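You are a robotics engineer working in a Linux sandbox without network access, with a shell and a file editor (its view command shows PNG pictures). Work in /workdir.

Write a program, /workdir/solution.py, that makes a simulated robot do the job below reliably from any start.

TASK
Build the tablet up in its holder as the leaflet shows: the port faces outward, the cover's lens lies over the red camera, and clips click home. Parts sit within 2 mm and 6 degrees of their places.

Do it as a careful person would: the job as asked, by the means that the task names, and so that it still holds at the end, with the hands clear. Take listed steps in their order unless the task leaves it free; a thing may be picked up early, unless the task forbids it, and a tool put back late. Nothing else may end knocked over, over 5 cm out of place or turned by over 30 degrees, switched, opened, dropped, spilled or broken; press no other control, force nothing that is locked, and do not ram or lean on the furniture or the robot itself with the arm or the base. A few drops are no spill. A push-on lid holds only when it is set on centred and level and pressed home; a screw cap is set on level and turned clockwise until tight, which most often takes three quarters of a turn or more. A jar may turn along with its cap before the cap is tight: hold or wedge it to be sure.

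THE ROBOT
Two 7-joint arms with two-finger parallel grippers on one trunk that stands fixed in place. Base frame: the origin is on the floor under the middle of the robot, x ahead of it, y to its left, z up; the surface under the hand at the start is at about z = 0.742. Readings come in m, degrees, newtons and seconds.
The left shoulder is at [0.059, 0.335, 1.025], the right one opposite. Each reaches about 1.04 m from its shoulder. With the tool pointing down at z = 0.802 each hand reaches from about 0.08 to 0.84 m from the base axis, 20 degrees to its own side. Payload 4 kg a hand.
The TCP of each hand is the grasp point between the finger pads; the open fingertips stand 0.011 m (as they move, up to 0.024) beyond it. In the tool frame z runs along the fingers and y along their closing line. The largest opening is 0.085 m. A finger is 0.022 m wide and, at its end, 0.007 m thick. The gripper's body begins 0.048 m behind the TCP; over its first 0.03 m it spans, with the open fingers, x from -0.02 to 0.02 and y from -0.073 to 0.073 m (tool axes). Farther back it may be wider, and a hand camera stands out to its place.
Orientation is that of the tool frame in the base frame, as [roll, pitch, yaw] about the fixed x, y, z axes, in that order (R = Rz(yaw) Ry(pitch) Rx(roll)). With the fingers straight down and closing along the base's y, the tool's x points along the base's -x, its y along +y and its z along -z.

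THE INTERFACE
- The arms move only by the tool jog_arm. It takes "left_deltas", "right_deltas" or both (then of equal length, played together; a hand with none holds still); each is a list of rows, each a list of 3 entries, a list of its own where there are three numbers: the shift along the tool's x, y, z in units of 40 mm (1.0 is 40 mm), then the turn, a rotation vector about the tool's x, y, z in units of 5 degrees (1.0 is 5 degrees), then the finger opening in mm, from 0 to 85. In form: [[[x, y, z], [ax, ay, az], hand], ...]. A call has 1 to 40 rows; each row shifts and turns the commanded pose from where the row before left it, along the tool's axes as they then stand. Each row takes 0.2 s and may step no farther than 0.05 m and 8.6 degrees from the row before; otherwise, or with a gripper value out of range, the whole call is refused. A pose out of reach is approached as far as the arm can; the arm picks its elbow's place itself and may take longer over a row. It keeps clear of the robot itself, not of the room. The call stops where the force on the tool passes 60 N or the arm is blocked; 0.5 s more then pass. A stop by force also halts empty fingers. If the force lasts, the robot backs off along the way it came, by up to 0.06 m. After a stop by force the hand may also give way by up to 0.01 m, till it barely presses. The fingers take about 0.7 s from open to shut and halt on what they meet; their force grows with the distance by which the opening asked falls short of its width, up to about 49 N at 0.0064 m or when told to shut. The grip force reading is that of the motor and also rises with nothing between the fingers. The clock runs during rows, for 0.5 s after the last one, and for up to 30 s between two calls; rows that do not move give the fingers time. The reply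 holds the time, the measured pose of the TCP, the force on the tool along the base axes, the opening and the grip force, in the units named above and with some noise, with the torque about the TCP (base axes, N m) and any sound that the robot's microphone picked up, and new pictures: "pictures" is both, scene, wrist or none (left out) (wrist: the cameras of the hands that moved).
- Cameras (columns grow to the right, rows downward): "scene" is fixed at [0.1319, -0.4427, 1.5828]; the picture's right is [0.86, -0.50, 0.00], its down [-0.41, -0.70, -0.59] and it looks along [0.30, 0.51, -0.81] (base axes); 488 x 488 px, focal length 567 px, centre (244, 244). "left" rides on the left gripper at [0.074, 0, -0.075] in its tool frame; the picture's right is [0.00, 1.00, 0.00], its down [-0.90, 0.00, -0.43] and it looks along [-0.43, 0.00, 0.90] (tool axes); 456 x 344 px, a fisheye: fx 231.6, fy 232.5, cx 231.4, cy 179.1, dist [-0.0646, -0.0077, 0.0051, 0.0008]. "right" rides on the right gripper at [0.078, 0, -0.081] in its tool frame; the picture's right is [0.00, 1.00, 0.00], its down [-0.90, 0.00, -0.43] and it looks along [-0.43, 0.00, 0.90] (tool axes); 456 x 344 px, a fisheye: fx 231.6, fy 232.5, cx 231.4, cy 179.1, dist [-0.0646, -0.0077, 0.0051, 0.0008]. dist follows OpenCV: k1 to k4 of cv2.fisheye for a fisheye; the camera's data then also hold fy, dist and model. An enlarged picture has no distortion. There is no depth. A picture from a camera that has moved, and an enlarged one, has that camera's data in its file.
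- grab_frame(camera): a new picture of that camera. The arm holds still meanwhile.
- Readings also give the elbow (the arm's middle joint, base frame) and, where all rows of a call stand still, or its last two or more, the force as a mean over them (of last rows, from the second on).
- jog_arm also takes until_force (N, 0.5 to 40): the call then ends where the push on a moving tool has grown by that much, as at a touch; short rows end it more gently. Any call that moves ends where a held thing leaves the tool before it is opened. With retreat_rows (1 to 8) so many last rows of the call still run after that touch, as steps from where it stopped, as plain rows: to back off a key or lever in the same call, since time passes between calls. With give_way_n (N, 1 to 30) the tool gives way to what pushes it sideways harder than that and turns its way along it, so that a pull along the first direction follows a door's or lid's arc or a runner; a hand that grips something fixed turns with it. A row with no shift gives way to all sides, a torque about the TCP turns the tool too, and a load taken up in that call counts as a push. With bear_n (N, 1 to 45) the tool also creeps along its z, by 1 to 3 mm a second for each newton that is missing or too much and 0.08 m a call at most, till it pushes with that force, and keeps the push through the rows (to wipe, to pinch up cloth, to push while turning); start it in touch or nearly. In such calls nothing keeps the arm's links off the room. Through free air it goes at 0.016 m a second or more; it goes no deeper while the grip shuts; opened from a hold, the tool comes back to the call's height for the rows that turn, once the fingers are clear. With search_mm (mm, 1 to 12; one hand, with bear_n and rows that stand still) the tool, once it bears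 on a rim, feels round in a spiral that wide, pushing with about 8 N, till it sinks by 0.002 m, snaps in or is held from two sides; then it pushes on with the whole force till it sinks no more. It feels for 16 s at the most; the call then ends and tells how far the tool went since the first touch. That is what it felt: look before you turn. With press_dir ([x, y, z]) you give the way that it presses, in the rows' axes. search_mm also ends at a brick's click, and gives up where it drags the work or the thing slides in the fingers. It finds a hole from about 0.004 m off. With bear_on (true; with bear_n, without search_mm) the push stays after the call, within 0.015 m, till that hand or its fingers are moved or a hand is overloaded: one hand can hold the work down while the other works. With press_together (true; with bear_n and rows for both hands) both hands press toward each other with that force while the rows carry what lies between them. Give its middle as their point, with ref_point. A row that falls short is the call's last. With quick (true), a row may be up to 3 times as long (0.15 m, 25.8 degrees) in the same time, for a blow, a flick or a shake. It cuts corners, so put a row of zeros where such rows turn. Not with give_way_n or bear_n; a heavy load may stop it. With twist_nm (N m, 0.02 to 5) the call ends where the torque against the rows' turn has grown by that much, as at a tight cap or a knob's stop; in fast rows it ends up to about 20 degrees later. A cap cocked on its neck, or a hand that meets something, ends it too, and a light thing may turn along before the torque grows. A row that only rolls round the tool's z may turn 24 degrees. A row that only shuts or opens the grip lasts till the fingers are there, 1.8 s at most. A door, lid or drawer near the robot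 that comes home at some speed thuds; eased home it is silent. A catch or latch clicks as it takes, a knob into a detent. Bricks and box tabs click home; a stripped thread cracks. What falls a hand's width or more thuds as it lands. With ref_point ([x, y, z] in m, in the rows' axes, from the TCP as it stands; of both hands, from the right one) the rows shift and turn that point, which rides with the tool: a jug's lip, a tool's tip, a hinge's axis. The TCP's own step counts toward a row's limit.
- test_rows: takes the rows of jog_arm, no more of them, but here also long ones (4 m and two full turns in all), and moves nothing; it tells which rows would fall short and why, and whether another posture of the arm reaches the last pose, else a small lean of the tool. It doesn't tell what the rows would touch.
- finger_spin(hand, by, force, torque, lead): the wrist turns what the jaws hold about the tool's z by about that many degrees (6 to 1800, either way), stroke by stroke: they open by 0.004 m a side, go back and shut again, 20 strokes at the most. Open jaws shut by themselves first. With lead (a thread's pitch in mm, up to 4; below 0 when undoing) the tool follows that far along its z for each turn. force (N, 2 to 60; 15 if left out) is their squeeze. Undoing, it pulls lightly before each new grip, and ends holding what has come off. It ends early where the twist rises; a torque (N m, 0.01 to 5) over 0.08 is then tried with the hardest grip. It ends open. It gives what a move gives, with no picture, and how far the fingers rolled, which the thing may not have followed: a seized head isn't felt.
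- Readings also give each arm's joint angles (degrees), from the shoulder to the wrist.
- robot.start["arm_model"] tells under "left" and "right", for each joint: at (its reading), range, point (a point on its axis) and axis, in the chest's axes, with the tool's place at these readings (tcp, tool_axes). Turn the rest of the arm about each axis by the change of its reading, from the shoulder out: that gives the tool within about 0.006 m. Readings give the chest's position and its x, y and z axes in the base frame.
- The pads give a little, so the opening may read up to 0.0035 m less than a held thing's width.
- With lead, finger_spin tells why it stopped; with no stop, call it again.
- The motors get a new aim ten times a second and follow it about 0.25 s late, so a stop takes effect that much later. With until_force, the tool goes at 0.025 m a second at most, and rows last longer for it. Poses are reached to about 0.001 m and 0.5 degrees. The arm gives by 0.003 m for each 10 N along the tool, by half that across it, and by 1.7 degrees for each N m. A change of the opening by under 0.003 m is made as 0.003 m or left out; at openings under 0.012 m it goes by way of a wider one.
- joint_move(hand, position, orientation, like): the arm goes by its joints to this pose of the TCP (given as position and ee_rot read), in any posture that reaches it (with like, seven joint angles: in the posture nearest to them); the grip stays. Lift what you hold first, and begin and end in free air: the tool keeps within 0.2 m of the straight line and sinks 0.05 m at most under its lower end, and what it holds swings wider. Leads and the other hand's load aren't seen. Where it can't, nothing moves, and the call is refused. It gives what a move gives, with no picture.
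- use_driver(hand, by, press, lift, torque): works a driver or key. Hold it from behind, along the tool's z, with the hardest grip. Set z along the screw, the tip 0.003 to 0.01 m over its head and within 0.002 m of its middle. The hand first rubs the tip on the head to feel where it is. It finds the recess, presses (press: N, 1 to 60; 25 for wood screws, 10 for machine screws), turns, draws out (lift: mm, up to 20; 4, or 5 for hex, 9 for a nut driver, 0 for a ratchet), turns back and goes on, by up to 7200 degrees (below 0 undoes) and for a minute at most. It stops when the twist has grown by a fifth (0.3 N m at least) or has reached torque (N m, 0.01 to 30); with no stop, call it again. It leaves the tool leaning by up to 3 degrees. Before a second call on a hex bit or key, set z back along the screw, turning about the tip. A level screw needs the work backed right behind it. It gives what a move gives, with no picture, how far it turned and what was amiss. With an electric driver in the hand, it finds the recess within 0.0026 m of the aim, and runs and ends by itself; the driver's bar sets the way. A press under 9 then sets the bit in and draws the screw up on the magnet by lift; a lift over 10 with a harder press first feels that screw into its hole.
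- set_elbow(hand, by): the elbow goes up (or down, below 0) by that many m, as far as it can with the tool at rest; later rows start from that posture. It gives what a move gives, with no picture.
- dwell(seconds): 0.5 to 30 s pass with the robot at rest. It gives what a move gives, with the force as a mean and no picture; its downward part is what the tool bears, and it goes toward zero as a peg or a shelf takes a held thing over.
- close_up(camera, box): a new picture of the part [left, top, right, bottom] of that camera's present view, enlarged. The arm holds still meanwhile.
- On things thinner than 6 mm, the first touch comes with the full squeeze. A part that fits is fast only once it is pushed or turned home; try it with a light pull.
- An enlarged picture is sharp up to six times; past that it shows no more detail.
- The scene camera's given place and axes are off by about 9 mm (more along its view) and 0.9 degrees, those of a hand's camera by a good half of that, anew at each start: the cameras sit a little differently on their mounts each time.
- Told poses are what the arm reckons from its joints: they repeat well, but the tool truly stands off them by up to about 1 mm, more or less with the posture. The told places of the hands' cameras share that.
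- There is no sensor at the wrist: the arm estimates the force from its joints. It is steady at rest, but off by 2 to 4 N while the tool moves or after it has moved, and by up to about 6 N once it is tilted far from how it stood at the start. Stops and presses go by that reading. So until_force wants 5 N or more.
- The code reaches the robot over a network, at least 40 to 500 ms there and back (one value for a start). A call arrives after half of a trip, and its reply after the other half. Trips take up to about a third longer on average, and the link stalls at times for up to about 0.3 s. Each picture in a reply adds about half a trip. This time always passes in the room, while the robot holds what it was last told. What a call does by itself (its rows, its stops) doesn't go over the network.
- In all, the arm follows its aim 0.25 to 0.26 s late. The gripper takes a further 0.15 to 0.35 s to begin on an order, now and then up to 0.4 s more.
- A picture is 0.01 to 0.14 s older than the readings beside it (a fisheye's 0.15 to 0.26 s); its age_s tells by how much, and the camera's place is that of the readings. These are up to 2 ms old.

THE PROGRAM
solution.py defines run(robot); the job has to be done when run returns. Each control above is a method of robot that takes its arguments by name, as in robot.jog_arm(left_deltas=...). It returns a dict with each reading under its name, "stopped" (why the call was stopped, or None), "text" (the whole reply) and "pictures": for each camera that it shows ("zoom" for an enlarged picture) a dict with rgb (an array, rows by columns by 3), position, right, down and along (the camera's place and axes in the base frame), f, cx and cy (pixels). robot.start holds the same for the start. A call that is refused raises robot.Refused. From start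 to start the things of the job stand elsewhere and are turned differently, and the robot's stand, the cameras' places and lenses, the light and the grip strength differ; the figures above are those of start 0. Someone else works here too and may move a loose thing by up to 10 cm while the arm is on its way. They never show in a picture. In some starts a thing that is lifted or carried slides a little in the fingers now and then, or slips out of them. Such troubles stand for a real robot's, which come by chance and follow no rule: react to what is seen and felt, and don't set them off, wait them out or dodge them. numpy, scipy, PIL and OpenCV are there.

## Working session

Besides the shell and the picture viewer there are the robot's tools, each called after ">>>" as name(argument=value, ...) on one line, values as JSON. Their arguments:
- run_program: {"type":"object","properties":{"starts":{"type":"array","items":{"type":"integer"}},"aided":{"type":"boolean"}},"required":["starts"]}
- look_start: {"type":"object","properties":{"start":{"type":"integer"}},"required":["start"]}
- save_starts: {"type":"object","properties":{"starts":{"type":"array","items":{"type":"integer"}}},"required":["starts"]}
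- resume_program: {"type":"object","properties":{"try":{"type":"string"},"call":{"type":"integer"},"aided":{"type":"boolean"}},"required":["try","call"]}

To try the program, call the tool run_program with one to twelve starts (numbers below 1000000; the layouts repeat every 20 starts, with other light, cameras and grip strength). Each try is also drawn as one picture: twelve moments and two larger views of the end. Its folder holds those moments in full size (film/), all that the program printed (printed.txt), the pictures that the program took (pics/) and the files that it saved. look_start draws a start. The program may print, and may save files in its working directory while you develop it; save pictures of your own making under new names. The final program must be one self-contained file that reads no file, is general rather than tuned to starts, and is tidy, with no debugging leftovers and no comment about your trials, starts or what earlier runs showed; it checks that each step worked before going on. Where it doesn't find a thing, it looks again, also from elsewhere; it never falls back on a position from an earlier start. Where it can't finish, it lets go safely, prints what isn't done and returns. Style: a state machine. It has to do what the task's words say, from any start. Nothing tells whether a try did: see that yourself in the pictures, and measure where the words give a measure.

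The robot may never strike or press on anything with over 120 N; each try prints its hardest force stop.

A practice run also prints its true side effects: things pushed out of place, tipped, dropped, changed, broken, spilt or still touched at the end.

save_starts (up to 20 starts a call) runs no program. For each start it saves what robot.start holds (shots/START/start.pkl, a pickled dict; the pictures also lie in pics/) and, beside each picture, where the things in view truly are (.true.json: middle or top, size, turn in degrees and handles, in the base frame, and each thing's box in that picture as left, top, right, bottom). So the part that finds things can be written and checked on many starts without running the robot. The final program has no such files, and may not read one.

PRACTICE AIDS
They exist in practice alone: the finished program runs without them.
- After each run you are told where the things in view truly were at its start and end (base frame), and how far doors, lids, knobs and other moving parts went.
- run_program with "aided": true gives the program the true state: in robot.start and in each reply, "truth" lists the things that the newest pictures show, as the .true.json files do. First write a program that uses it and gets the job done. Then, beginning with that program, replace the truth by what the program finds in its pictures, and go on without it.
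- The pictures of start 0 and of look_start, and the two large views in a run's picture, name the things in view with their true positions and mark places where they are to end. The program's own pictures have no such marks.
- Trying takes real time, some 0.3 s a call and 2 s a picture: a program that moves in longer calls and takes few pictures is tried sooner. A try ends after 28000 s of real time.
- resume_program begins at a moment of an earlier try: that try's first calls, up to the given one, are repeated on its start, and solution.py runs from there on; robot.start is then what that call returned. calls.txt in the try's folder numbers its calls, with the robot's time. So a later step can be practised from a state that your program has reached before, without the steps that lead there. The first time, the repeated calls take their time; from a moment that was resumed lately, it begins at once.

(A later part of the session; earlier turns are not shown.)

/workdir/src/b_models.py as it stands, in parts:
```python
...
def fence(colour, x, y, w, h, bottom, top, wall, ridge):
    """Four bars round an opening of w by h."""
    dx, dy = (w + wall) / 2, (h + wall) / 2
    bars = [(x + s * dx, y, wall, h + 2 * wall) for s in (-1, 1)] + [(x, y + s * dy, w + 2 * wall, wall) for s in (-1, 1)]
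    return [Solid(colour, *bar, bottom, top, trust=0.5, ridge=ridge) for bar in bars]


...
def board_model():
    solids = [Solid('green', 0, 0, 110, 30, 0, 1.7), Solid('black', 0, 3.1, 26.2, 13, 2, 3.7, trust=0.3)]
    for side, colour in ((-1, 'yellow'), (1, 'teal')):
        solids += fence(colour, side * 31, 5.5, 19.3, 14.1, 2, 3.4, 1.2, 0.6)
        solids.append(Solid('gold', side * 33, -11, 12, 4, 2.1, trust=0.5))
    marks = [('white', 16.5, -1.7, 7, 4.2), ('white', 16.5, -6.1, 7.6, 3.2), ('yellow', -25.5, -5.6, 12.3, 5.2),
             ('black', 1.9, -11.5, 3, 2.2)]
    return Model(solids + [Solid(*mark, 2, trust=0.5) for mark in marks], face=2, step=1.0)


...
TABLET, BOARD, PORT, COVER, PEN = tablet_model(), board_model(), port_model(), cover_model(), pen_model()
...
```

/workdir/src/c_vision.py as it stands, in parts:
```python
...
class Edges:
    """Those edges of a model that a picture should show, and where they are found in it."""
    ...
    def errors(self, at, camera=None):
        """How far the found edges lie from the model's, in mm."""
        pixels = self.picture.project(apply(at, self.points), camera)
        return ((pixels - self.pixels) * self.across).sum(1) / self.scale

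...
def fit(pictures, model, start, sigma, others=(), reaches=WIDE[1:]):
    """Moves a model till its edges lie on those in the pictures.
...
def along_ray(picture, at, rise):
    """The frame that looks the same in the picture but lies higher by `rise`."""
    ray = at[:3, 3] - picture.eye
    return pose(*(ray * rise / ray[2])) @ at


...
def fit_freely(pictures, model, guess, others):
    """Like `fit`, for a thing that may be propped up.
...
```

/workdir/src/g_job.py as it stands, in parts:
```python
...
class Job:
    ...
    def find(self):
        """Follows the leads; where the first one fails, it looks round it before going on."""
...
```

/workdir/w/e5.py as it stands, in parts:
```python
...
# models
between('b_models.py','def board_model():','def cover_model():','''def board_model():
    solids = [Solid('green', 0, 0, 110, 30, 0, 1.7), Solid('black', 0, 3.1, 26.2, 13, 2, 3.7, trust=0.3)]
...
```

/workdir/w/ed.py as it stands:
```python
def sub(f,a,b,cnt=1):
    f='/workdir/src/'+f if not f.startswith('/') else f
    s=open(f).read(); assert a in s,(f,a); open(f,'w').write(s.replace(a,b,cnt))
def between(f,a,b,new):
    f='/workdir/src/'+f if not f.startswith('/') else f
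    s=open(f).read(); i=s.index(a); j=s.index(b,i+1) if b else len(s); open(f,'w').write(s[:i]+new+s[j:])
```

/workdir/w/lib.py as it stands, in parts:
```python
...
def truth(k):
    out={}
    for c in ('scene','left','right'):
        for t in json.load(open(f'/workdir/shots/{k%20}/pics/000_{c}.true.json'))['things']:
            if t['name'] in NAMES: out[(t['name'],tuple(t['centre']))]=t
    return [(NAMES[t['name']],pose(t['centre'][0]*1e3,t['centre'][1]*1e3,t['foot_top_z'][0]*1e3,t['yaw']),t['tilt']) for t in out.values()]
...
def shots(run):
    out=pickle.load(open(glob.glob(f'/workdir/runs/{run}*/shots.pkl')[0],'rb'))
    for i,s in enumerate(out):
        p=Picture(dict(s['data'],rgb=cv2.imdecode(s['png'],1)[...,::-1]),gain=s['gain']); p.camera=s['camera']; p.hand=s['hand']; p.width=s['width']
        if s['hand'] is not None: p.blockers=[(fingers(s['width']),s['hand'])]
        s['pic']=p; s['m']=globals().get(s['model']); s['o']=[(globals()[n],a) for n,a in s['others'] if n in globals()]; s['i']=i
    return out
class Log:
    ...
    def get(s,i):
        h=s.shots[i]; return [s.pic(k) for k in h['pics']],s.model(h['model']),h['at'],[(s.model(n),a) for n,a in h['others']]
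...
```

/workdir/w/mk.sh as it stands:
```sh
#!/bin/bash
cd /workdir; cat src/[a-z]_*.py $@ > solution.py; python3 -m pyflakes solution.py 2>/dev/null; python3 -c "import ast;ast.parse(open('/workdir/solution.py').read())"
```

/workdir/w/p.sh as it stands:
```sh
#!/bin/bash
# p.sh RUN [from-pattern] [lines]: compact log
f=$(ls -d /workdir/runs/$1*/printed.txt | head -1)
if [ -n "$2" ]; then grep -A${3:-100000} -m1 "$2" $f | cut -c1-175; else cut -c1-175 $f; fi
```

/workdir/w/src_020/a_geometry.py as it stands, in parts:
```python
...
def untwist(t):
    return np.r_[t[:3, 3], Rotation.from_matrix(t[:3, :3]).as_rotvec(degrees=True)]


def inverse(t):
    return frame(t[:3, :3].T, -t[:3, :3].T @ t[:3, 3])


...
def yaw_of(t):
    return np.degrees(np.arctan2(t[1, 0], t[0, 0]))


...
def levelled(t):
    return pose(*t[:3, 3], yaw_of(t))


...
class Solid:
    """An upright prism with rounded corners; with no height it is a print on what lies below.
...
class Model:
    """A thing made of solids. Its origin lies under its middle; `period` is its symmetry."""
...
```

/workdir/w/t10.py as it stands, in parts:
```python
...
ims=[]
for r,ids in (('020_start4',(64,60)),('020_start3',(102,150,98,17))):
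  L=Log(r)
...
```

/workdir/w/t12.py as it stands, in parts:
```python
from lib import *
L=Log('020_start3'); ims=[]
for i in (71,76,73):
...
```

View /workdir/w/a.png

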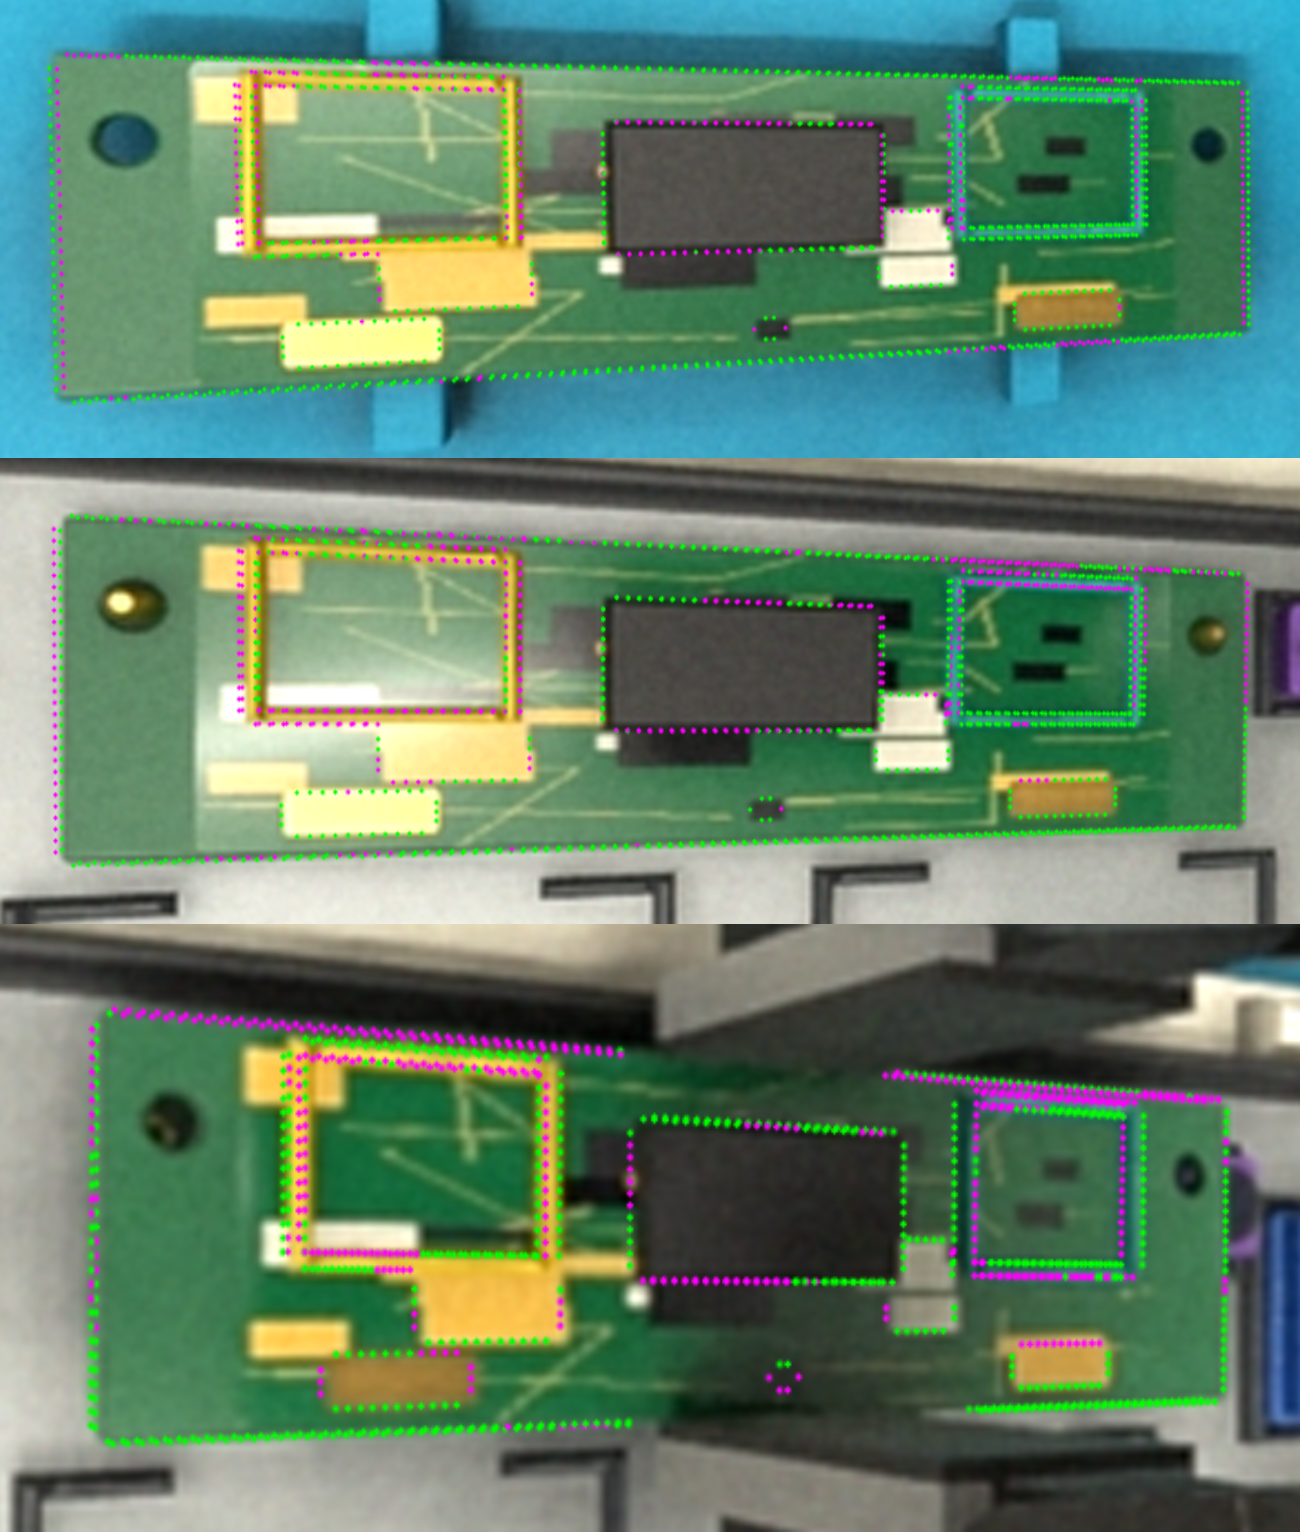

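```bash
cd /workdir/w && cat > t13.py <<'EOF'
from lib import *
def mk(p):
    s=[Solid('green',0,0,p['L'],p['W'],0,p['T']),Solid('black',0,p['cy'],p['cw'],p['ch'],2,p['cz'],trust=0.3)]
    for side,colour in ((-1,'yellow'),(1,'teal')):
        s+=fence(colour,side*p['fx'],p['fy'],p['fw'],p['fh'],2,p['fz'],p['wall'],0.6)
        s.append(Solid('gold',side*33,p['gy'],p['gw'],p['gh'],p['gz'],trust=0.5))
    marks=[('white',p['wx'],-1.7,7,4.2),('white',p['wx'],-6.1,7.6,3.2),('yellow',p['yx'],p['yy'],p['yw'],5.2),('black',1.9,-11.5,3,2.2)]
    return Model(s+[Solid(*m,2,trust=0.5) for m in marks],face=2,step=1.0)
p=dict(L=110,W=30,T=1.7,cy=3.1,cw=26.2,ch=13,cz=3.7,fx=31,fy=5.5,fw=19.3,fh=14.1,fz=3.4,wall=1.2,gy=-11,gw=12,gh=4,gz=2.1,wx=16.5,yx=-25.5,yy=-5.6,yw=12.3)
S=[]
for run,idx in (('020_start3',[(71,749),(72,749),(76,753.95)]),('020_start4',[(60,742.05),(61,742.05),(62,742.05),(71,742.05),(72,742.05),(84,742.05)])):
    L=Log(run)
    for i,z in idx:
        P,m,at,o=L.get(i); a=levelled(along_ray(P[-1],at,z-at[2,3]))
        a,q=fit(P[-1:],BOARD,a,(2,2,0.05,0.05,0.05,2),o); S.append((P[-1:],a,o))
def score(p):
    m=mk(p); t=0
    for P,a,o in S:
        a2,q=fit(P,m,a,(2,2,0.2,0.15,0.15,2),o,reaches=(0.6,0.5)); e=Edges(P[0],m,a2,o); e.find(a2,0.6)
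        t+=(e.trust*np.exp(-(e.errors(a2)/0.25)**2)*(e.weight>0.2*e.trust)).sum()/e.trust.sum()
    return t/len(S)
best=score(p); print(best)
for d in (0.4,0.2,0.1):
    for k in p:
        for s in (d,-d):
            moved=False
            while True:
                q=dict(p); q[k]=round(p[k]+s,2)
                if k in('T','gz') and not 1<q[k]<2.7: break
                v=score(q)
                if v>best+0.001: best,p,moved=v,q,True
                else: break
            if moved: break
    print(best,p,flush=True)
m=mk(p)
for P,a,o in S:
    b,q=fit_freely(P,m,a,o); print('%.2f'%q,untwist(inverse(a)@b))
EOF
timeout 570 python3 t13.py
```

```text
0.5771390758749164
0.5925509095455551 {'L': 110, 'W': 30, 'T': 1.7, 'cy': 3.1, 'cw': 26.2, 'ch': 13.4, 'cz': 3.7, 'fx': 31, 'fy': 5.5, 'fw': 18.9, 'fh': 14.1, 'fz': 3.4, 'wall': 1.2, 'gy': -11, 'gw': 12, 'gh': 4, 'gz': 2.1, 'wx': 16.5, 'yx': -25.5, 'yy': -5.6, 'yw': 12.3}
0.6094579865189512 {'L': 110, 'W': 30.2, 'T': 1.9, 'cy': 3.1, 'cw': 26.2, 'ch': 13.4, 'cz': 3.7, 'fx': 31.2, 'fy': 5.5, 'fw': 18.9, 'fh': 14.1, 'fz': 3.4, 'wall': 1.2, 'gy': -11, 'gw': 12, 'gh': 4, 'gz': 2.1, 'wx': 16.5, 'yx': -25.5, 'yy': -5.6, 'yw': 12.3}
0.6178129213159991 {'L': 110.1, 'W': 30.2, 'T': 1.9, 'cy': 3.0, 'cw': 26.2, 'ch': 13.4, 'cz': 3.7, 'fx': 31.1, 'fy': 5.4, 'fw': 18.9, 'fh': 14.1, 'fz': 3.4, 'wall': 1.2, 'gy': -11.1, 'gw': 12, 'gh': 4, 'gz': 2.1, 'wx': 16.5, 'yx': -25.5, 'yy': -5.6, 'yw': 12.3}
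0.81 [ 0.04  0.02 -0.03 -0.07 -0.25  0.01]
0.81 [ 0.14  0.05 -0.45 -0.11 -0.51 -0.01]
0.77 [ 0.05  0.18  0.9   0.8   0.81 -0.04]
0.74 [-0.04  0.1   0.3   0.68 -0.13  0.05]
0.77 [ 0.04  0.03  0.44  0.32 -0.35 -0.07]
0.76 [-0.39  0.07 -1.15 -0.02  0.99  0.05]
0.79 [-0.03  0.11  0.59 -0.55 -0.97  0.04]
0.85 [ 0.09  0.02  0.01  0.07  0.26 -0.07]
0.88 [ 0.13  0.01  0.1   0.03  0.22 -0.07]
```

```bash
cd /workdir && python3 - <<'EOF'
import sys; sys.path.insert(0,'w')
from ed import *
sub('b_models.py',"Solid('green', 0, 0, 110, 30, 0, 1.7), Solid('black', 0, 3.1, 26.2, 13, 2, 3.7, trust=0.3)","Solid('green', 0, 0, 110.1, 30.2, 0, 1.9), Solid('black', 0, 3, 26.2, 13.4, 2, 3.7, trust=0.3)")
sub('b_models.py',"side * 31, 5.5, 19.3, 14.1, 2, 3.4","side * 31.1, 5.45, 18.9, 14.1, 2, 3.4")
EOF
cd w; cat > t14.py <<'EOF'
from lib import *
for run,idx in (('020_start3',[73]),('020_start4',[64,74,86,98])):
    L=Log(run)
    for i in idx:
        P,m,at,o=L.get(i); s=L.shots[i]['start']
        for sz in (0.95,0.2,0.05):
            a,q=fit(P,m,s,(1.5,1.5,sz,.7,.7,2),o); print(i,sz,'%.2f'%q,untwist(inverse(s)@a))
EOF
python3 t14.py; cd ..; w/mk.sh w/devtools.py
```

```text
73 0.95 0.62 [-0.6  -0.14  0.2   0.64 -0.03  0.04]
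73 0.2 0.61 [-0.54 -0.14  0.05  0.64 -0.09  0.04]
73 0.05 0.61 [-0.52 -0.14  0.    0.64 -0.1   0.04]
64 0.95 0.69 [ 0.18 -0.52  0.9  -0.21 -0.56  0.1 ]
64 0.2 0.68 [ 0.21 -0.49  0.32 -0.2   0.07  0.16]
64 0.05 0.64 [ 0.23 -0.46  0.03 -0.2   0.4   0.23]
74 0.95 0.54 [-0.13  0.01  0.34  0.11  0.03 -0.3 ]
74 0.2 0.53 [-0.17 -0.01  0.07  0.11  0.26 -0.33]
74 0.05 0.53 [-0.17 -0.02  0.01  0.1   0.32 -0.34]
86 0.95 0.51 [ 0.29  0.27  0.76 -0.01 -0.22  0.19]
86 0.2 0.49 [ 0.17  0.23  0.16 -0.03  0.23  0.14]
86 0.05 0.49 [ 0.1   0.22  0.01 -0.04  0.3   0.14]
98 0.95 0.52 [-0.25  0.1   0.89  0.12 -0.03 -0.29]
98 0.2 0.48 [-0.39  0.06  0.17  0.07  0.51 -0.36]
98 0.05 0.47 [-0.47  0.05  0.01  0.03  0.57 -0.36]
```

>>> run_program(starts=[4,0], aided=true)

```text
start 4: the program ran to its end; ended at 1401 s after 608 calls; force stops 1, the hardest at 60 N; side effects: none; picture: runs/021_start4/film.png
truly, at the start (base frame, m): tablet speaker middle [0.412, 0.198, 0.745], turned -68.0 degrees; tablet speaker middle [0.342, 0.217, 0.745], turned 142.0 degrees; antenna block middle [0.263, 0.348, 0.743], turned -152.0 degrees; vibration motor middle [0.364, 0.032, 0.745], turned -162.0 degrees; charging port board middle [0.462, -0.054, 0.745], turned -94.0 degrees; large camera middle [0.373, -0.001, 0.746], turned -4.0 degrees; small camera middle [0.305, 0.086, 0.745], turned -113.0 degrees; tablet main board middle [0.393, -0.095, 0.744], turned -90.0 degrees; tablet battery middle [0.324, -0.081, 0.745], turned -1.0 degrees; tablet battery middle [0.54, -0.061, 0.745], turned 95.0 degrees; battery bridge middle [0.265, -0.002, 0.742], turned -109.0 degrees; battery bridge middle [0.423, 0.098, 0.744], turned 140.0 degrees; shield can middle [0.356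, 0.149, 0.744], turned -161.0 degrees; card reader middle [0.611, 0.176, 0.744], turned 73.0 degrees; modem module middle [0.284, -0.184, 0.744], turned -151.0 degrees; tablet back cover middle [0.512, 0.303, 0.753], turned 0.0 degrees
truly, at the end (base frame, m): tablet speaker middle [0.49, 0.01, 0.757], turned -90.0 degrees; tablet speaker middle [0.489, 0.172, 0.757], turned 90.0 degrees; antenna block middle [0.529, 0.174, 0.757], turned -90.0 degrees; vibration motor middle [0.524, 0.01, 0.757], turned -162.0 degrees; charging port board middle [0.553, 0.006, 0.757], turned -90.0 degrees; large camera middle [0.561, 0.169, 0.758], turned 0.0 degrees; small camera middle [0.564, 0.027, 0.757], turned 0.0 degrees; tablet main board middle [0.559, 0.091, 0.756], turned -90.0 degrees; tablet battery middle [0.502, 0.124, 0.757], turned -90.0 degrees; tablet battery middle [0.501, 0.058, 0.757], turned -90.0 degrees; battery bridge middle [0.541, 0.124, 0.759], turned -90.0 degrees; battery bridge middle [0.541, 0.058, 0.759], turned 91.0 degrees; shield can middle [0.562, 0.091, 0.759], turned -90.0 degrees; card reader middle [0.564, 0.122, 0.759], turned 90.0 degrees; modem module middle [0.564, 0.06, 0.759], turned 90.0 degrees; tablet back cover middle [0.52, 0.091, 0.768], turned -90.0 degrees
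3.71] yaw -89.8 tilt 0.0 d [-0.35 -0.53  0.28  0.03 -0.04  0.01]
FIND pen [call 581, 1292 s, cpu 295]
     pinpoint 0.62
     #164 fit_freely PEN q=0.52 [532.32 -18.18 756.33] yaw -0.0 tilt 0.3 d [ 0.14 -0.06  2.48 -0.    0.3  -0.01]
APPROACH pen [call 584, 1306 s, cpu 299]
pen, approach: there is no room for the fingers
RECOVER pen [call 584, 1306 s, cpu 301]
FIND pen [call 584, 1306 s, cpu 301]
     pinpoint 0.62
     #165 fit_freely PEN q=0.55 [533.07 -17.97 758.84] yaw 0.1 tilt 1.5 d [ 0.24 -0.09  1.99 -0.   -1.47  0.09]
APPROACH pen [call 586, 1314 s, cpu 305]
pen, approach: there is no room for the fingers
RECOVER pen [call 586, 1314 s, cpu 308]
FIND pen [call 586, 1314 s, cpu 308]
     pinpoint 0.61
     #166 fit_freely PEN q=0.56 [533.45 -17.9  759.79] yaw -0.0 tilt 0.2 d [ 0.68 -0.25  2.94 -0.    0.16 -0.01]
APPROACH pen [call 588, 1322 s, cpu 312]
pen, approach: there is no room for the fingers
RECOVER pen [call 588, 1322 s, cpu 314]
RELOCATE pen [call 588, 1322 s, cpu 314]
     #167 fit built q=0.95 [519.73  91.3  753.84] yaw -89.8 tilt 0.0 d [-0.3  -0.49  0.41  0.03 -0.04  0.02]
FIND pen [call 592, 1336 s, cpu 318]
     pinpoint 0.60
     #168 fit_freely PEN q=0.55 [531.92 -18.08 755.05] yaw 0.1 tilt 0.0 d [-0.56 -0.34  1.2  -0.    0.04  0.13]
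APPROACH pen [call 595, 1350 s, cpu 322]
pen, approach: there is no room for the fingers
RECOVER pen [call 595, 1350 s, cpu 324]
FIND pen [call 595, 1350 s, cpu 324]
     pinpoint 0.63
     #169 fit_freely PEN q=0.63 [533.77 -17.77 760.43] yaw -0.1 tilt 1.3 d [ 1.29  0.01  3.58 -0.    1.33 -0.06]
APPROACH pen [call 597, 1358 s, cpu 328]
pen, approach: there is no room for the fingers
RECOVER pen [call 597, 1358 s, cpu 330]
FIND pen [call 597, 1358 s, cpu 330]
     pinpoint 0.61
     #170 fit_freely PEN q=0.51 [533.83 -18.15 756.73] yaw 0.1 tilt 0.9 d [ 1.04  0.28  2.88 -0.   -0.93  0.1 ]
APPROACH pen [call 599, 1366 s, cpu 334]
pen, approach: there is no room for the fingers
RECOVER pen [call 599, 1366 s, cpu 336]
RELOCATE pen [call 599, 1366 s, cpu 336]
     #171 fit built q=0.96 [519.61  91.45 753.76] yaw -89.8 tilt 0.0 d [-0.45 -0.61  0.33  0.03 -0.03  0.01]
FIND pen [call 603, 1378 s, cpu 340]
     pinpoint 0.62
     #172 fit_freely PEN q=0.54 [533.22 -17.95 759.87] yaw 0.0 tilt 0.2 d [ 0.57 -0.1   3.02  0.   -0.19  0.03]
APPROACH pen [call 606, 1391 s, cpu 344]
pen, approach: there is no room for the fingers
RECOVER pen [call 606, 1391 s, cpu 346]
FINISH pen [call 606, 1391 s, cpu 346]
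Not done: pen

start 0: the program ran to its end; ended at 1627 s after 718 calls; force stops 1, the hardest at 63 N; side effects: none; picture: runs/021_start0/film.png
truly, at the start (base frame, m): tablet speaker middle [0.37, -0.129, 0.745], turned 97.0 degrees; tablet speaker middle [0.324, -0.046, 0.745], turned 72.0 degrees; antenna block middle [0.332, 0.052, 0.745], turned 13.0 degrees; vibration motor middle [0.615, -0.127, 0.745], turned 15.0 degrees; charging port board middle [0.374, -0.031, 0.745], turned 85.0 degrees; large camera middle [0.623, 0.1, 0.746], turned 139.0 degrees; small camera middle [0.43, 0.029, 0.745], turned 71.0 degrees; tablet main board middle [0.463, -0.172, 0.751], turned -92.0 degrees; tablet battery middle [0.538, -0.131, 0.745], turned -86.0 degrees; tablet battery middle [0.521, -0.226, 0.745], turned 179.0 degrees; battery bridge middle [0.265, 0.016, 0.742], turned 77.0 degrees; battery bridge middle [0.315, -0.21, 0.744], turned -173.0 degrees; shield can middle [0.318, -0.136, 0.744], turned 77.0 degrees; card reader middle [0.399, 0.031, 0.744], turned -109.0 degrees; modem module middle [0.558, -0.081, 0.744], turned 171.0 degrees; tablet back cover middle [0.512, 0.253, 0.753], turned 0.0 degrees
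truly, at the end (base frame, m): tablet speaker middle [0.49, 0.121, 0.757], turned 90.0 degrees; tablet speaker middle [0.49, -0.041, 0.757], turned 90.0 degrees; antenna block middle [0.531, 0.123, 0.757], turned -90.0 degrees; vibration motor middle [0.525, -0.041, 0.757], turned 28.0 degrees; charging port board middle [0.554, -0.045, 0.757], turned -90.0 degrees; large camera middle [0.563, 0.118, 0.758], turned 90.0 degrees; small camera middle [0.566, -0.024, 0.757], turned -180.0 degrees; tablet main board middle [0.56, 0.04, 0.756], turned -90.0 degrees; tablet battery middle [0.502, 0.073, 0.757], turned -90.0 degrees; tablet battery middle [0.503, 0.007, 0.757], turned -90.0 degrees; battery bridge middle [0.542, 0.073, 0.759], turned 90.0 degrees; battery bridge middle [0.542, 0.007, 0.759], turned -90.0 degrees; shield can middle [0.563, 0.04, 0.759], turned 90.0 degrees; card reader middle [0.566, 0.071, 0.759], turned -91.0 degrees; modem module middle [0.566, 0.009, 0.759], turned 90.0 degrees; tablet back cover middle [0.52, 0.04, 0.768], turned -90.0 degrees
2, 0 N [-0.3, -0.4, 0.4]
CHECK cover [call 682, 1536 s, cpu 344]
     pinpoint 0.78
     #183 fit_freely COVER q=0.88 [521.55  40.47 757.2 ] yaw -90.0 tilt 0.0 d [-0.15  0.54  0.51  0.04  0.01 -0.02]
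     #184 fit built q=1.00 [520.72  40.6  754.16] yaw -90.0 tilt 0.0 d [-0.26 -0.23  0.46  0.01  0.02  0.06]
     offset cover [ 0.13  0.83  0.05  0.02 -0.   -0.03]
PRESS cover [call 684, 1539 s, cpu 356]
     feel 803.6 tips 779.7 rel [ 0.54 -0.24  7.03] [-0.5, 2.2, 3.4]
     bear 15 z 803.4 [-3.7, 4.8, 14.1]
   [689] heard: snap snap
     bear 30 z 802.3 [-10.0, 9.1, 30.3]
CHOOSE cover [call 691, 1564 s, cpu 357]
     leads [(372.0, 119.0, 742.0, 98), (556.0, -268.0, 742.0, 0), (422.0, -269.0, 742.0, 0), (566.0, -268.0, 742.0, 0), (398.0, -269.0, 742.0, 0)]
FIND pen [call 691, 1564 s, cpu 361]
     pinpoint 0.67
     #185 fit_freely PEN q=0.53 [372.8  119.05 743.48] yaw 98.4 tilt 5.2 d [ 0.38  0.48  1.59  0.    5.19 -0.15]
APPROACH pen [call 694, 1577 s, cpu 363]
     #186 fit_freely PEN q=0.42 [373.17 119.38 744.68] yaw 98.1 tilt 4.6 d [ 0.16 -0.41  1.21 -0.   -0.57 -0.29]
PICK pen [call 696, 1582 s, cpu 365]
     grip left hand [373.11 119.74 767.58] yaw 98 rel [  1.48   0.01  22.86   7.25   0.05 179.85] w 7.6 room 3.2 bite 4.3 True cost -1.19 expo 0
     feel None tips 743.7 rel [0.19 0.36 0.22] [-0.2, -0.4, 0.4]
     fingers 2.6 -> 8.0, 42 N [-0.2, -0.5, 0.4]
CARRY pen [call 703, 1594 s, cpu 365]
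SEAT pen [call 704, 1596 s, cpu 365]
     #187 fit PEN q=0.42 [480.49  40.62 778.62] yaw -89.8 tilt 0.5 d [-0.16  0.75  0.1  -0.29  0.23 -0.22]
     pinpoint 0.53
     #188 fit_freely PEN q=0.57 [480.44  37.36 781.52] yaw -89.3 tilt 4.7 d [ 3.78 -0.02  2.99  0.02  4.75  0.3 ]
     #189 fit built q=0.75 [521.32  40.22 753.27] yaw -89.8 tilt 0.1 d [ 0.22  0.46 -0.42 -0.05  0.09  0.18]
   [707] heard: snap snap
     feel None tips 767.8 rel [ 0.06 -1.3   3.12] [-2.9, -2.1, 5.4]
     fingers 13.0 -> 12.7, 0 N [0.0, -0.3, 0.6]
CHECK pen [call 709, 1604 s, cpu 366]
     pinpoint 0.65
     #190 fit_freely PEN q=0.52 [480.    40.59 765.51] yaw 90.4 tilt 3.2 d [-0.69 -0.31 -0.38 -0.   -3.17  0.48]
     #191 fit built q=0.49 [521.38  40.06 753.54] yaw -89.8 tilt 0.0 d [ 0.38  0.52 -0.16 -0.02 -0.03  0.15]
     offset pen [  -0.63    0.62   -0.25   -5.02    0.05 -179.68]
PRESS pen [call 711, 1606 s, cpu 369]
     feel 797.4 tips 773.5 rel [ 0.03 -0.24  6.03] [-1.0, 1.3, 3.5]
CHOOSE pen [call 715, 1617 s, cpu 369]
FINISH pen [call 715, 1617 s, cpu 369]
The tablet is built.
```

```bash
cd /workdir; cat > w/s.sh <<'EOF'
#!/bin/bash
# s.sh RUN: setbacks, stops, snaps
for d in /workdir/runs/$1*/; do echo "== $d"; grep -E "^[a-z].*(, [a-z_]+: |: no|: not)|STOP|out of reach|^Not done|^The tablet|SET_ASIDE|SURVEY|Traceback|Error|thud" $d/printed.txt | cut -c1-${2:-150} | uniq -c | head -${3:-40}; echo "snaps: $(grep -c 'heard: snap' $d/printed.txt)"; done
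EOF
chmod +x w/s.sh; w/s.sh 021
```

```text
== /workdir/runs/021_start0/
      1 port board, approach: it is no longer where it was seen
      1    [198] STOP stopped in row 17 (left hand): the held thing left the tool; the commanded pose is now the measured one
      1 port board, carry: the left arm did not get there (stopped in row 17 (left hand): the held thing left the tool; the commanded pose is now the measured
      1 SET_ASIDE port board [call 212, 445 s, cpu 75]
      1 port board, check: it is not seen in its place
      1 SET_ASIDE main board [call 302, 640 s, cpu 115]
      1 SET_ASIDE modem [call 340, 725 s, cpu 138]
      1    [420] STOP stopped in row 7 (right hand): the force on the tool passed its limit at 63 N (the readings are from after the stop); the commanded pose
      1    [486] STOP stopped in row 1 (right hand): the held thing left the tool; the commanded pose is now the measured one
      1 left bridge, seat: it slipped out of the fingers
      1    [506] STOP stopped in row 2 (left hand): the held thing left the tool; the commanded pose is now the measured one
      1 left bridge, pick: it slipped out of the fingers
      3 left bridge, pick: a finger met something beside it
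      3 left bridge, pick: the fingers did not close on it
      1    [664] STOP stopped in row 4 (left hand): the held thing left the tool; the commanded pose is now the measured one
      1 cover, pick: it slipped out of the fingers
      1 The tablet is built.
snaps: 7
== /workdir/runs/021_start4/
      1    [240] STOP stopped in row 3 (left hand): the force on the tool passed its limit at 60 N (the readings are from after the stop); the commanded pose 
      1 main board, pick: the fingers did not close on it
      1 shield can, approach: the two views of it disagree
      1 pen, approach: the two views of it disagree
      1 SURVEY pen [call 527, 1146 s, cpu 237]
     12 pen, approach: there is no room for the fingers
      1 Not done: pen
snaps: 6
```

View /workdir/runs/021_start4/film.png

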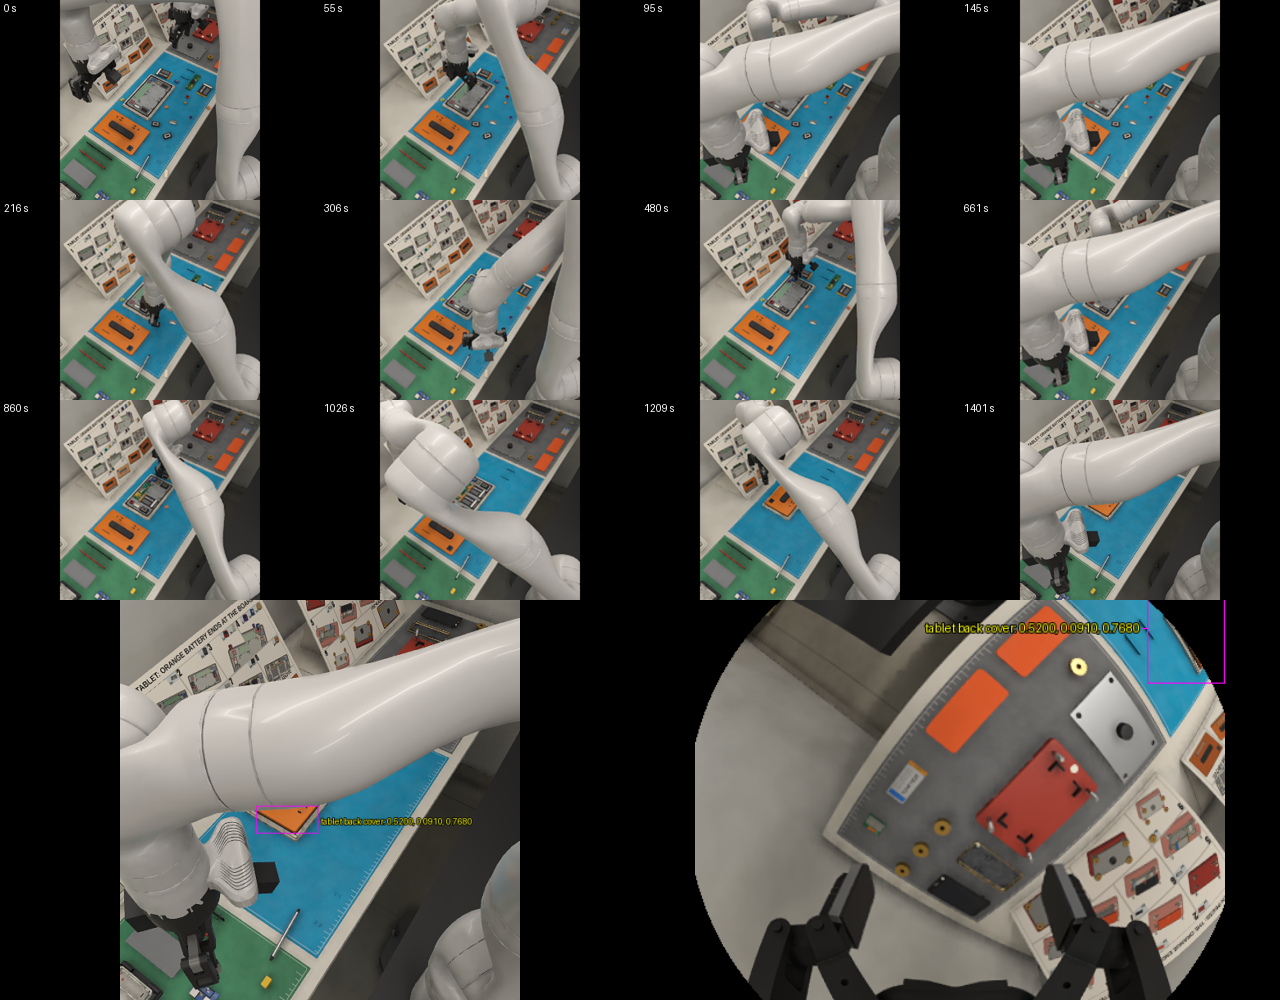

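```bash
cd /workdir && w/p.sh 021_start4 "CHOOSE vibration motor" 52 | tail -46; echo ......; grep -A24 -m1 "^FIND pen" runs/021_start4/printed.txt | cut -c1-170; grep -B2 -m1 "^FIND pen" runs/021_start4/printed.txt | cut -c1-200; python3 - <<'EOF'
import sys; sys.path.insert(0,'w')
import os; os.chdir('w')
from lib import *
for k in range(20): print(k,[(a[:3,3].round().tolist(),round(yaw_of(a)),t) for n,a,t in truth(k) if n=='PEN'],end='; ')
EOF
```

```text
PICK main board [call 235, 515 s, cpu 98]
     grip left hand [ 393.9  -103.88  768.82] yaw 90 rel [   9.43    0.69   25.88   37.62   -2.55 -175.65] w 30.0 room 1.4 bite 0.8 True cost 3.27 expo 0
     feel 767.3 tips 744.4 rel [ 0.4  -0.62  6.41] [0.1, -1.6, 2.8]
   [240] STOP stopped in row 3 (left hand): the force on the tool passed its limit at 60 N (the readings are from after the stop); the commanded pose is now the measured one
     fingers 28.0 -> 28.0, 0 N [-0.2, -0.9, -0.7]
     fingers 33.5 -> 34.0, 0 N [-0.1, -1.0, -0.6]
main board, pick: the fingers did not close on it
RECOVER main board [call 242, 528 s, cpu 98]
FIND main board [call 243, 529 s, cpu 98]
     pinpoint 0.53
     #59 fit_freely BOARD q=0.77 [389.14 -95.61 743.08] yaw -90.9 tilt 1.1 d [-0.05  0.21  0.95  0.54  0.9  -0.03]
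APPROACH main board [call 248, 552 s, cpu 105]
     #60 fit_freely BOARD q=0.70 [388.95 -95.53 742.06] yaw -90.8 tilt 0.2 d [-0.05 -0.2  -1.02 -0.6  -1.14  0.08]
     #61 fit_freely BOARD q=0.60 [389.01 -95.43 742.79] yaw -90.8 tilt 0.5 d [-0.11  0.05  0.73  0.43  0.24 -0.02]
PICK main board [call 252, 565 s, cpu 108]
     grip right hand [389.01 -95.34 768.63] yaw -91 rel [-0.09  0.   25.84 -0.   25.   -0.  ] w 30.0 room 0.0 bite 1.3 True cost 1.12 expo 0
     feel 767.5 tips 744.7 rel [0.29 0.54 5.4 ] [1.7, -2.7, 3.1]
     fingers 28.0 -> 30.0, 18 N [1.4, -2.8, 4.6]
CARRY main board [call 258, 576 s, cpu 108]
SEAT main board [call 259, 579 s, cpu 108]
     #62 fit BOARD q=0.66 [560.06  90.1  766.93] yaw -89.9 tilt 0.4 d [-0.02 -0.05  0.54 -0.    0.18  0.11]
     #63 fit built q=0.78 [520.58  89.81 753.91] yaw -89.8 tilt 0.0 d [-0.77 -0.14  0.06 -0.    0.    0.02]
     feel None tips 761.3 rel [0.19 0.3  1.33] [1.9, -2.5, 1.2]
     #64 fit BOARD q=0.65 [560.28  90.68 763.71] yaw -89.9 tilt 0.4 d [ 0.01 -0.03  0.07 -0.06  0.04  0.01]
     pinpoint 0.22
     #65 fit_freely BOARD q=0.65 [560.28  90.68 763.73] yaw -89.9 tilt 0.5 d [ 0.01 -0.03  0.09 -0.15  0.08  0.  ]
     #66 fit built q=0.83 [520.5   90.11 753.86] yaw -89.8 tilt 0.0 d [-1.08 -0.22  0.01 -0.    0.    0.03]
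     feel None tips 761.3 rel [0.17 0.06 1.4 ] [1.1, -3.0, 1.9]
     #67 fit BOARD q=0.62 [560.28  91.37 763.82] yaw -89.9 tilt 0.3 d [ 0.02 -0.01  0.02  0.01 -0.12  0.01]
     pinpoint 0.20
     #68 fit_freely BOARD q=0.62 [560.28  91.38 763.8 ] yaw -89.9 tilt 0.3 d [ 0.01 -0.01 -0.01  0.03 -0.16  0.01]
     #69 fit built q=0.80 [520.41  90.21 753.91] yaw -89.8 tilt 0.0 d [-1.17 -0.31  0.06 -0.    0.    0.02]
     feel None tips 761.4 rel [0.54 0.21 1.44] [1.3, -2.7, -0.2]
     fingers 33.5 -> 33.2, 0 N [1.6, -1.0, -1.8]
CHECK main board [call 272, 597 s, cpu 112]
     pinpoint 0.41
     #70 fit_freely BOARD q=0.72 [560.11  90.27 754.92] yaw -90.0 tilt 1.1 d [-0.31 -0.11  1.07 -0.38  1.07  0.14]
     #71 fit built q=0.74 [520.53  89.94 753.79] yaw -89.8 tilt 0.0 d [-0.91 -0.18 -0.07  0.01 -0.    0.03]
     offset main board [-0.21  0.08  1.13 -0.39  1.08 -0.16]
PRESS main board [call 274, 600 s, cpu 119]
     feel 782.1 tips 758.2 rel [0.36 0.49 6.37] [0.7, -2.1, 2.1]
CHOOSE main board [call 278, 615 s, cpu 119]
     leads [(284.0, -184.0, 742.0, 27), (306.0, 87.0, 742.0, 163), (399.0, -145.0, 742.0, 0), (414.0, 198.0, 742.0, 27), (342.0, 216.0, 742.0, 54)]
FIND modem [call 278, 615 s, cpu 121]
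     pinpoint 0.69
     #72 fit_freely MODEM q=0.93 [ 284.62 -184.38  742.04] yaw 28.7 tilt 0.1 d [ 0.08 -0.03 -0.01  0.06 -0.1  -0.96]
......
FIND pen [call 504, 1095 s, cpu 222]
     pinpoint 0.54
     #147 fit_freely PEN q=0.40 [ 420.25 -217.38  737.33] yaw 0.1 tilt 1.2 d [ 0.2   0.17 -1.8   0.   -1.18  0.1 ]
     leads [(400.0, -218.0, 742.0, 0)]
     pinpoint 0.56
     #148 fit_freely PEN q=0.38 [ 416.34 -217.06  738.04] yaw 0.1 tilt 1.7 d [-0.38  0.44 -1.01 -0.   -1.72  0.13]
     pinpoint 0.59
     #149 fit_freely PEN q=0.41 [ 403.24 -217.36  736.71] yaw 0.1 tilt 0.1 d [-3.24  0.19 -2.42  0.   -0.13  0.09]
APPROACH pen [call 516, 1125 s, cpu 229]
     #150 fit_freely PEN q=0.29 [ 397.48 -218.34  711.06] yaw 0.1 tilt 0.1 d [ -5.82  -0.98 -25.63  -0.     0.22   0.02]
pen, approach: the two views of it disagree
RECOVER pen [call 518, 1130 s, cpu 230]
FIND pen [call 519, 1132 s, cpu 230]
     pinpoint 0.57
     #151 fit_freely PEN q=0.38 [ 412.61 -217.21  736.5 ] yaw 0.1 tilt 1.8 d [ 0.4   0.15 -2.55 -0.   -1.82  0.09]
     leads [(376.0, -217.0, 742.0, 0)]
     pinpoint 0.58
     #152 fit_freely PEN q=0.37 [ 385.05 -217.28  736.91] yaw 0.1 tilt 1.2 d [ 0.33  0.08 -2.14  0.   -1.21  0.09]
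     pinpoint 0.54
     #153 fit_freely PEN q=0.33 [ 528.33 -217.59  735.78] yaw 0.1 tilt 1.4 d [ 0.59  0.64 -3.35  0.   -1.39  0.11]
SURVEY pen [call 527, 1146 s, cpu 237]
     leads [(589.0, 120.0, 751.0, 91), (530.0, -20.0, 751.0, 0), (589.0, 65.0, 751.0, 91), (554.0, -219.0, 742.0, 0), (545.0, -219.0, 742.0, 0)]
FIND pen [call 552, 1188 s, cpu 243]
     pinpoint 0.62
     #154 fit_freely PEN q=0.35 [585.66 110.66 764.23] yaw 90.3 tilt 0.5 d [-0.86  0.96  4.3   0.   -0.49  1.08]
CHOOSE cover [call 504, 1095 s, cpu 218]
     leads [(424.0, -215.0, 742.0, 0), (398.0, -215.0, 742.0, 0), (519.0, -215.0, 742.0, 0), (528.0, -215.0, 742.0, 0), (550.0, -215.0, 742.0, 0)]
FIND pen [call 504, 1095 s, cpu 222]
0 []; 1 []; 2 []; 3 []; 4 []; 5 []; 6 []; 7 []; 8 []; 9 []; 10 []; 11 []; 12 []; 13 []; 14 [([343.0, 193.0, 742.0], -89, 0)]; 15 []; 16 []; 17 [([464.0, 184.0, 741.0], -95, 9)]; 18 []; 19 []; 
```

```bash
cd /workdir && w/p.sh 021_start0 "^FIND port board" 62 | cut -c1-160 | grep -v pinpoint; echo ....; grep -B14 -A8 "\[420\]" runs/021_start0/printed.txt | cut -c1-160
```

```text
FIND port board [call 178, 371 s, cpu 67]
     #45 fit_freely PORT q=0.85 [374.43 -31.03 741.86] yaw 84.6 tilt 0.2 d [ 0.16  0.08 -0.03 -0.02  0.22 -1.54]
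APPROACH port board [call 180, 382 s, cpu 68]
     #46 fit_freely PORT q=0.03 [374.41 -31.07 740.23] yaw 84.7 tilt 0.4 d [-0.03  0.02 -1.63 -0.01  0.15  0.13]
port board, approach: it is no longer where it was seen
RECOVER port board [call 182, 386 s, cpu 69]
FIND port board [call 183, 388 s, cpu 69]
     #47 fit_freely PORT q=0.01 [395.45 -18.7  741.9 ] yaw 16.4 tilt 0.0 d [ 0.13  0.01  0.   -0.   -0.   -0.02]
     leads [(359.0, 26.0, 742.0, 73), (402.0, 31.0, 742.0, 167)]
     #48 fit_freely PORT q=0.85 [359.74  25.57 741.86] yaw 77.5 tilt 0.2 d [-0.11 -0.11 -0.03 -0.06  0.24  0.87]
APPROACH port board [call 189, 397 s, cpu 72]
     #49 fit_freely PORT q=0.73 [359.75  25.69 740.91] yaw 77.5 tilt 0.4 d [ 0.13  0.02 -0.95  0.12  0.16 -0.03]
PICK port board [call 191, 400 s, cpu 72]
     grip left hand [367.07  24.06 767.67] yaw 167 rel [ 0.   -7.5  26.76  0.    0.   90.  ] w 17.5 room 2.7 bite 1.5 True cost 0.61 expo 0
     feel 766.0 tips 742.1 rel [ 0.63 -0.26  7.25] [0.8, 0.6, 1.5]
     fingers 12.5 -> 16.8, 28 N [-1.0, 0.7, -0.9]
CARRY port board [call 197, 410 s, cpu 72]
   [198] STOP stopped in row 17 (left hand): the held thing left the tool; the commanded pose is now the measured one
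port board, carry: the left arm did not get there (stopped in row 17 (left hand): the held thing left the tool; the commanded pose is now the measured one)
RECOVER port board [call 198, 414 s, cpu 72]
FIND port board [call 202, 424 s, cpu 72]
     #50 fit_freely PORT q=0.56 [500.15 -13.32 753.75] yaw -50.3 tilt 0.0 d [ 0.08 -0.3   0.05  0.04 -0.01  0.72]
APPROACH port board [call 204, 430 s, cpu 73]
     #51 fit_freely PORT q=0.62 [500.15 -13.37 754.16] yaw -50.5 tilt 0.2 d [ 0.04 -0.04  0.41  0.08  0.12 -0.19]
PICK port board [call 206, 434 s, cpu 75]
     grip left hand [505.93  -8.6  780.56] yaw 40 rel [ 0.   7.5 26.4  0.   0.  90. ] w 17.5 room 0.4 bite 1.9 False cost 3.22 expo 0
     feel 777.8 tips 753.9 rel [0.67 1.   3.86] [1.3, 4.0, 3.5]
     fingers 12.5 -> 18.0, 33 N [0.6, 0.2, -0.5]
SET_ASIDE port board [call 212, 445 s, cpu 75]
     feel 766.3 tips 742.3 rel [0.07 0.29 6.  ] [0.6, 2.2, 4.2]
     fingers 21.0 -> 21.3, 0 N [0.2, 2.1, 1.0]
FIND port board [call 217, 455 s, cpu 76]
     #52 fit_freely PORT q=0.77 [369.33   0.18 741.9 ] yaw -50.8 tilt 0.1 d [-0.03 -0.03  0.   -0.    0.08  0.17]
APPROACH port board [call 221, 464 s, cpu 76]
     #53 fit_freely PORT q=0.69 [369.3    0.21 742.42] yaw -50.7 tilt 0.2 d [-0.05 -0.    0.52 -0.01  0.08  0.09]
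PICK port board [call 223, 468 s, cpu 78]
     grip right hand [363.49  -4.53 769.18] yaw 39 rel [ 0.   -7.5  26.76  0.    0.   90.  ] w 17.5 room 2.7 bite 1.5 True cost 0.35 expo 0
     feel 765.8 tips 742.0 rel [0.21 0.43 5.53] [0.7, 2.0, 1.3]
     fingers 12.5 -> 16.8, 28 N [1.3, 1.7, -2.2]
CARRY port board [call 229, 479 s, cpu 78]
SEAT port board [call 230, 482 s, cpu 78]
     #54 fit PORT q=0.88 [554.4  -45.39 766.72] yaw -89.3 tilt 1.5 d [-0.5   0.8   0.13  1.47 -0.5   0.68]
     #55 fit built q=0.84 [520.01  39.26 754.12] yaw -90.1 tilt 0.0 d [ 0.13 -0.28 -0.01 -0.    0.01 -0.06]
     feel 780.7 tips 756.6 rel [0.54 0.48 5.98] [0.0, -0.6, 2.0]
     fingers 21.0 -> 20.8, 0 N [1.1, 0.4, -2.2]
CHECK port board [call 237, 492 s, cpu 78]
     #56 fit_freely PORT q=0.49 [552.52 -44.94 754.12] yaw -90.9 tilt 0.0 d [-0.21 -0.26 -0.    0.    0.02 -0.04]
port board, check: it is not seen in its place
RECOVER port board [call 239, 494 s, cpu 78]
RELOCATE port board [call 239, 494 s, cpu 78]
     #57 fit built q=0.77 [520.53  40.07 753.27] yaw -89.9 tilt 0.0 d [-0.24 -0.41  0.08 -0.02  0.02 -0.02]
FIND port board [call 243, 505 s, cpu 81]
     #58 fit_freely PORT q=0.60 [552.7  -45.06 754.13] yaw -91.4 tilt 0.1 d [-0.29 -0.31  0.01  0.    0.08 -0.59]
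APPROACH port board [call 246, 516 s, cpu 82]
     #59 fit_freely PORT q=0.59 [552.67 -45.14 754.98] yaw -90.9 tilt 0.5 d [ 0.08 -0.03  0.84 -0.04  0.38  0.51]
PICK port board [call 248, 521 s, cpu 84]
....
     #98 fit built q=0.80 [519.64  39.85 754.14] yaw -90.1 tilt 0.0 d [ 0.08  0.1   0.02  0.   -0.02  0.03]
     #99 fit BOARD q=0.90 [559.09  39.78 754.15] yaw -90.3 tilt 0.0 d [-0.   -0.05 -0.   -0.   -0.01 -0.18]
     feel 782.8 tips 758.7 rel [ 0.46 -0.    7.96] [0.7, -1.0, 1.3]
     fingers 20.5 -> 20.8, 0 N [1.3, -0.3, -2.3]
CHECK shield can [call 411, 860 s, cpu 156]
     pinpoint 0.83
     #100 fit_freely SHIELD q=0.89 [562.8   38.71 756.12] yaw 90.2 tilt 0.2 d [-0.16 -0.03 -0.   -0.2  -0.1  -0.15]
     #101 fit built q=0.76 [520.15  40.06 754.12] yaw -90.2 tilt 0.0 d [-0.13  0.61 -0.    0.    0.   -0.06]
     offset shield can [   1.2     0.16   -0.     -0.16    0.3  -179.57]
PRESS shield can [call 413, 862 s, cpu 157]
     feel 785.9 tips 762.0 rel [0.51 0.53 7.3 ] [1.5, 0.6, 1.5]
     bear 15 z 785.5 [-2.8, -2.8, 15.1]
     bear 30 z 785.0 [-7.1, -5.8, 29.8]
     bear 45 z 784.9 [-12.7, -10.5, 46.3]
   [420] heard: snap snap
   [420] STOP stopped in row 7 (right hand): the force on the tool passed its limit at 63 N (the readings are from after the stop); the commanded pose is now th
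CHOOSE shield can [call 421, 878 s, cpu 157]
     leads [(539.0, -131.0, 742.0, -89), (522.0, -226.0, 742.0, 179), (415.0, -305.0, 742.0, 173), (380.0, -305.0, 742.0, -175), (715.0, -5.0, 742.0, 162)]
FIND left battery [call 421, 878 s, cpu 163]
     pinpoint 0.77
     #102 fit_freely BATTERY q=0.91 [ 538.2  -131.14  742.09] yaw -86.5 tilt 1.0 d [-0.09  0.09  2.76 -0.94  0.21  0.12]
APPROACH left battery [call 423, 889 s, cpu 167]
     #103 fit_freely BATTERY q=0.89 [ 538.15 -131.29  741.79] yaw -86.5 tilt 0.3 d [ 0.15 -0.05 -0.3   0.98 -0.46  0.01]
PICK left battery [call 425, 895 s, cpu 167]
```

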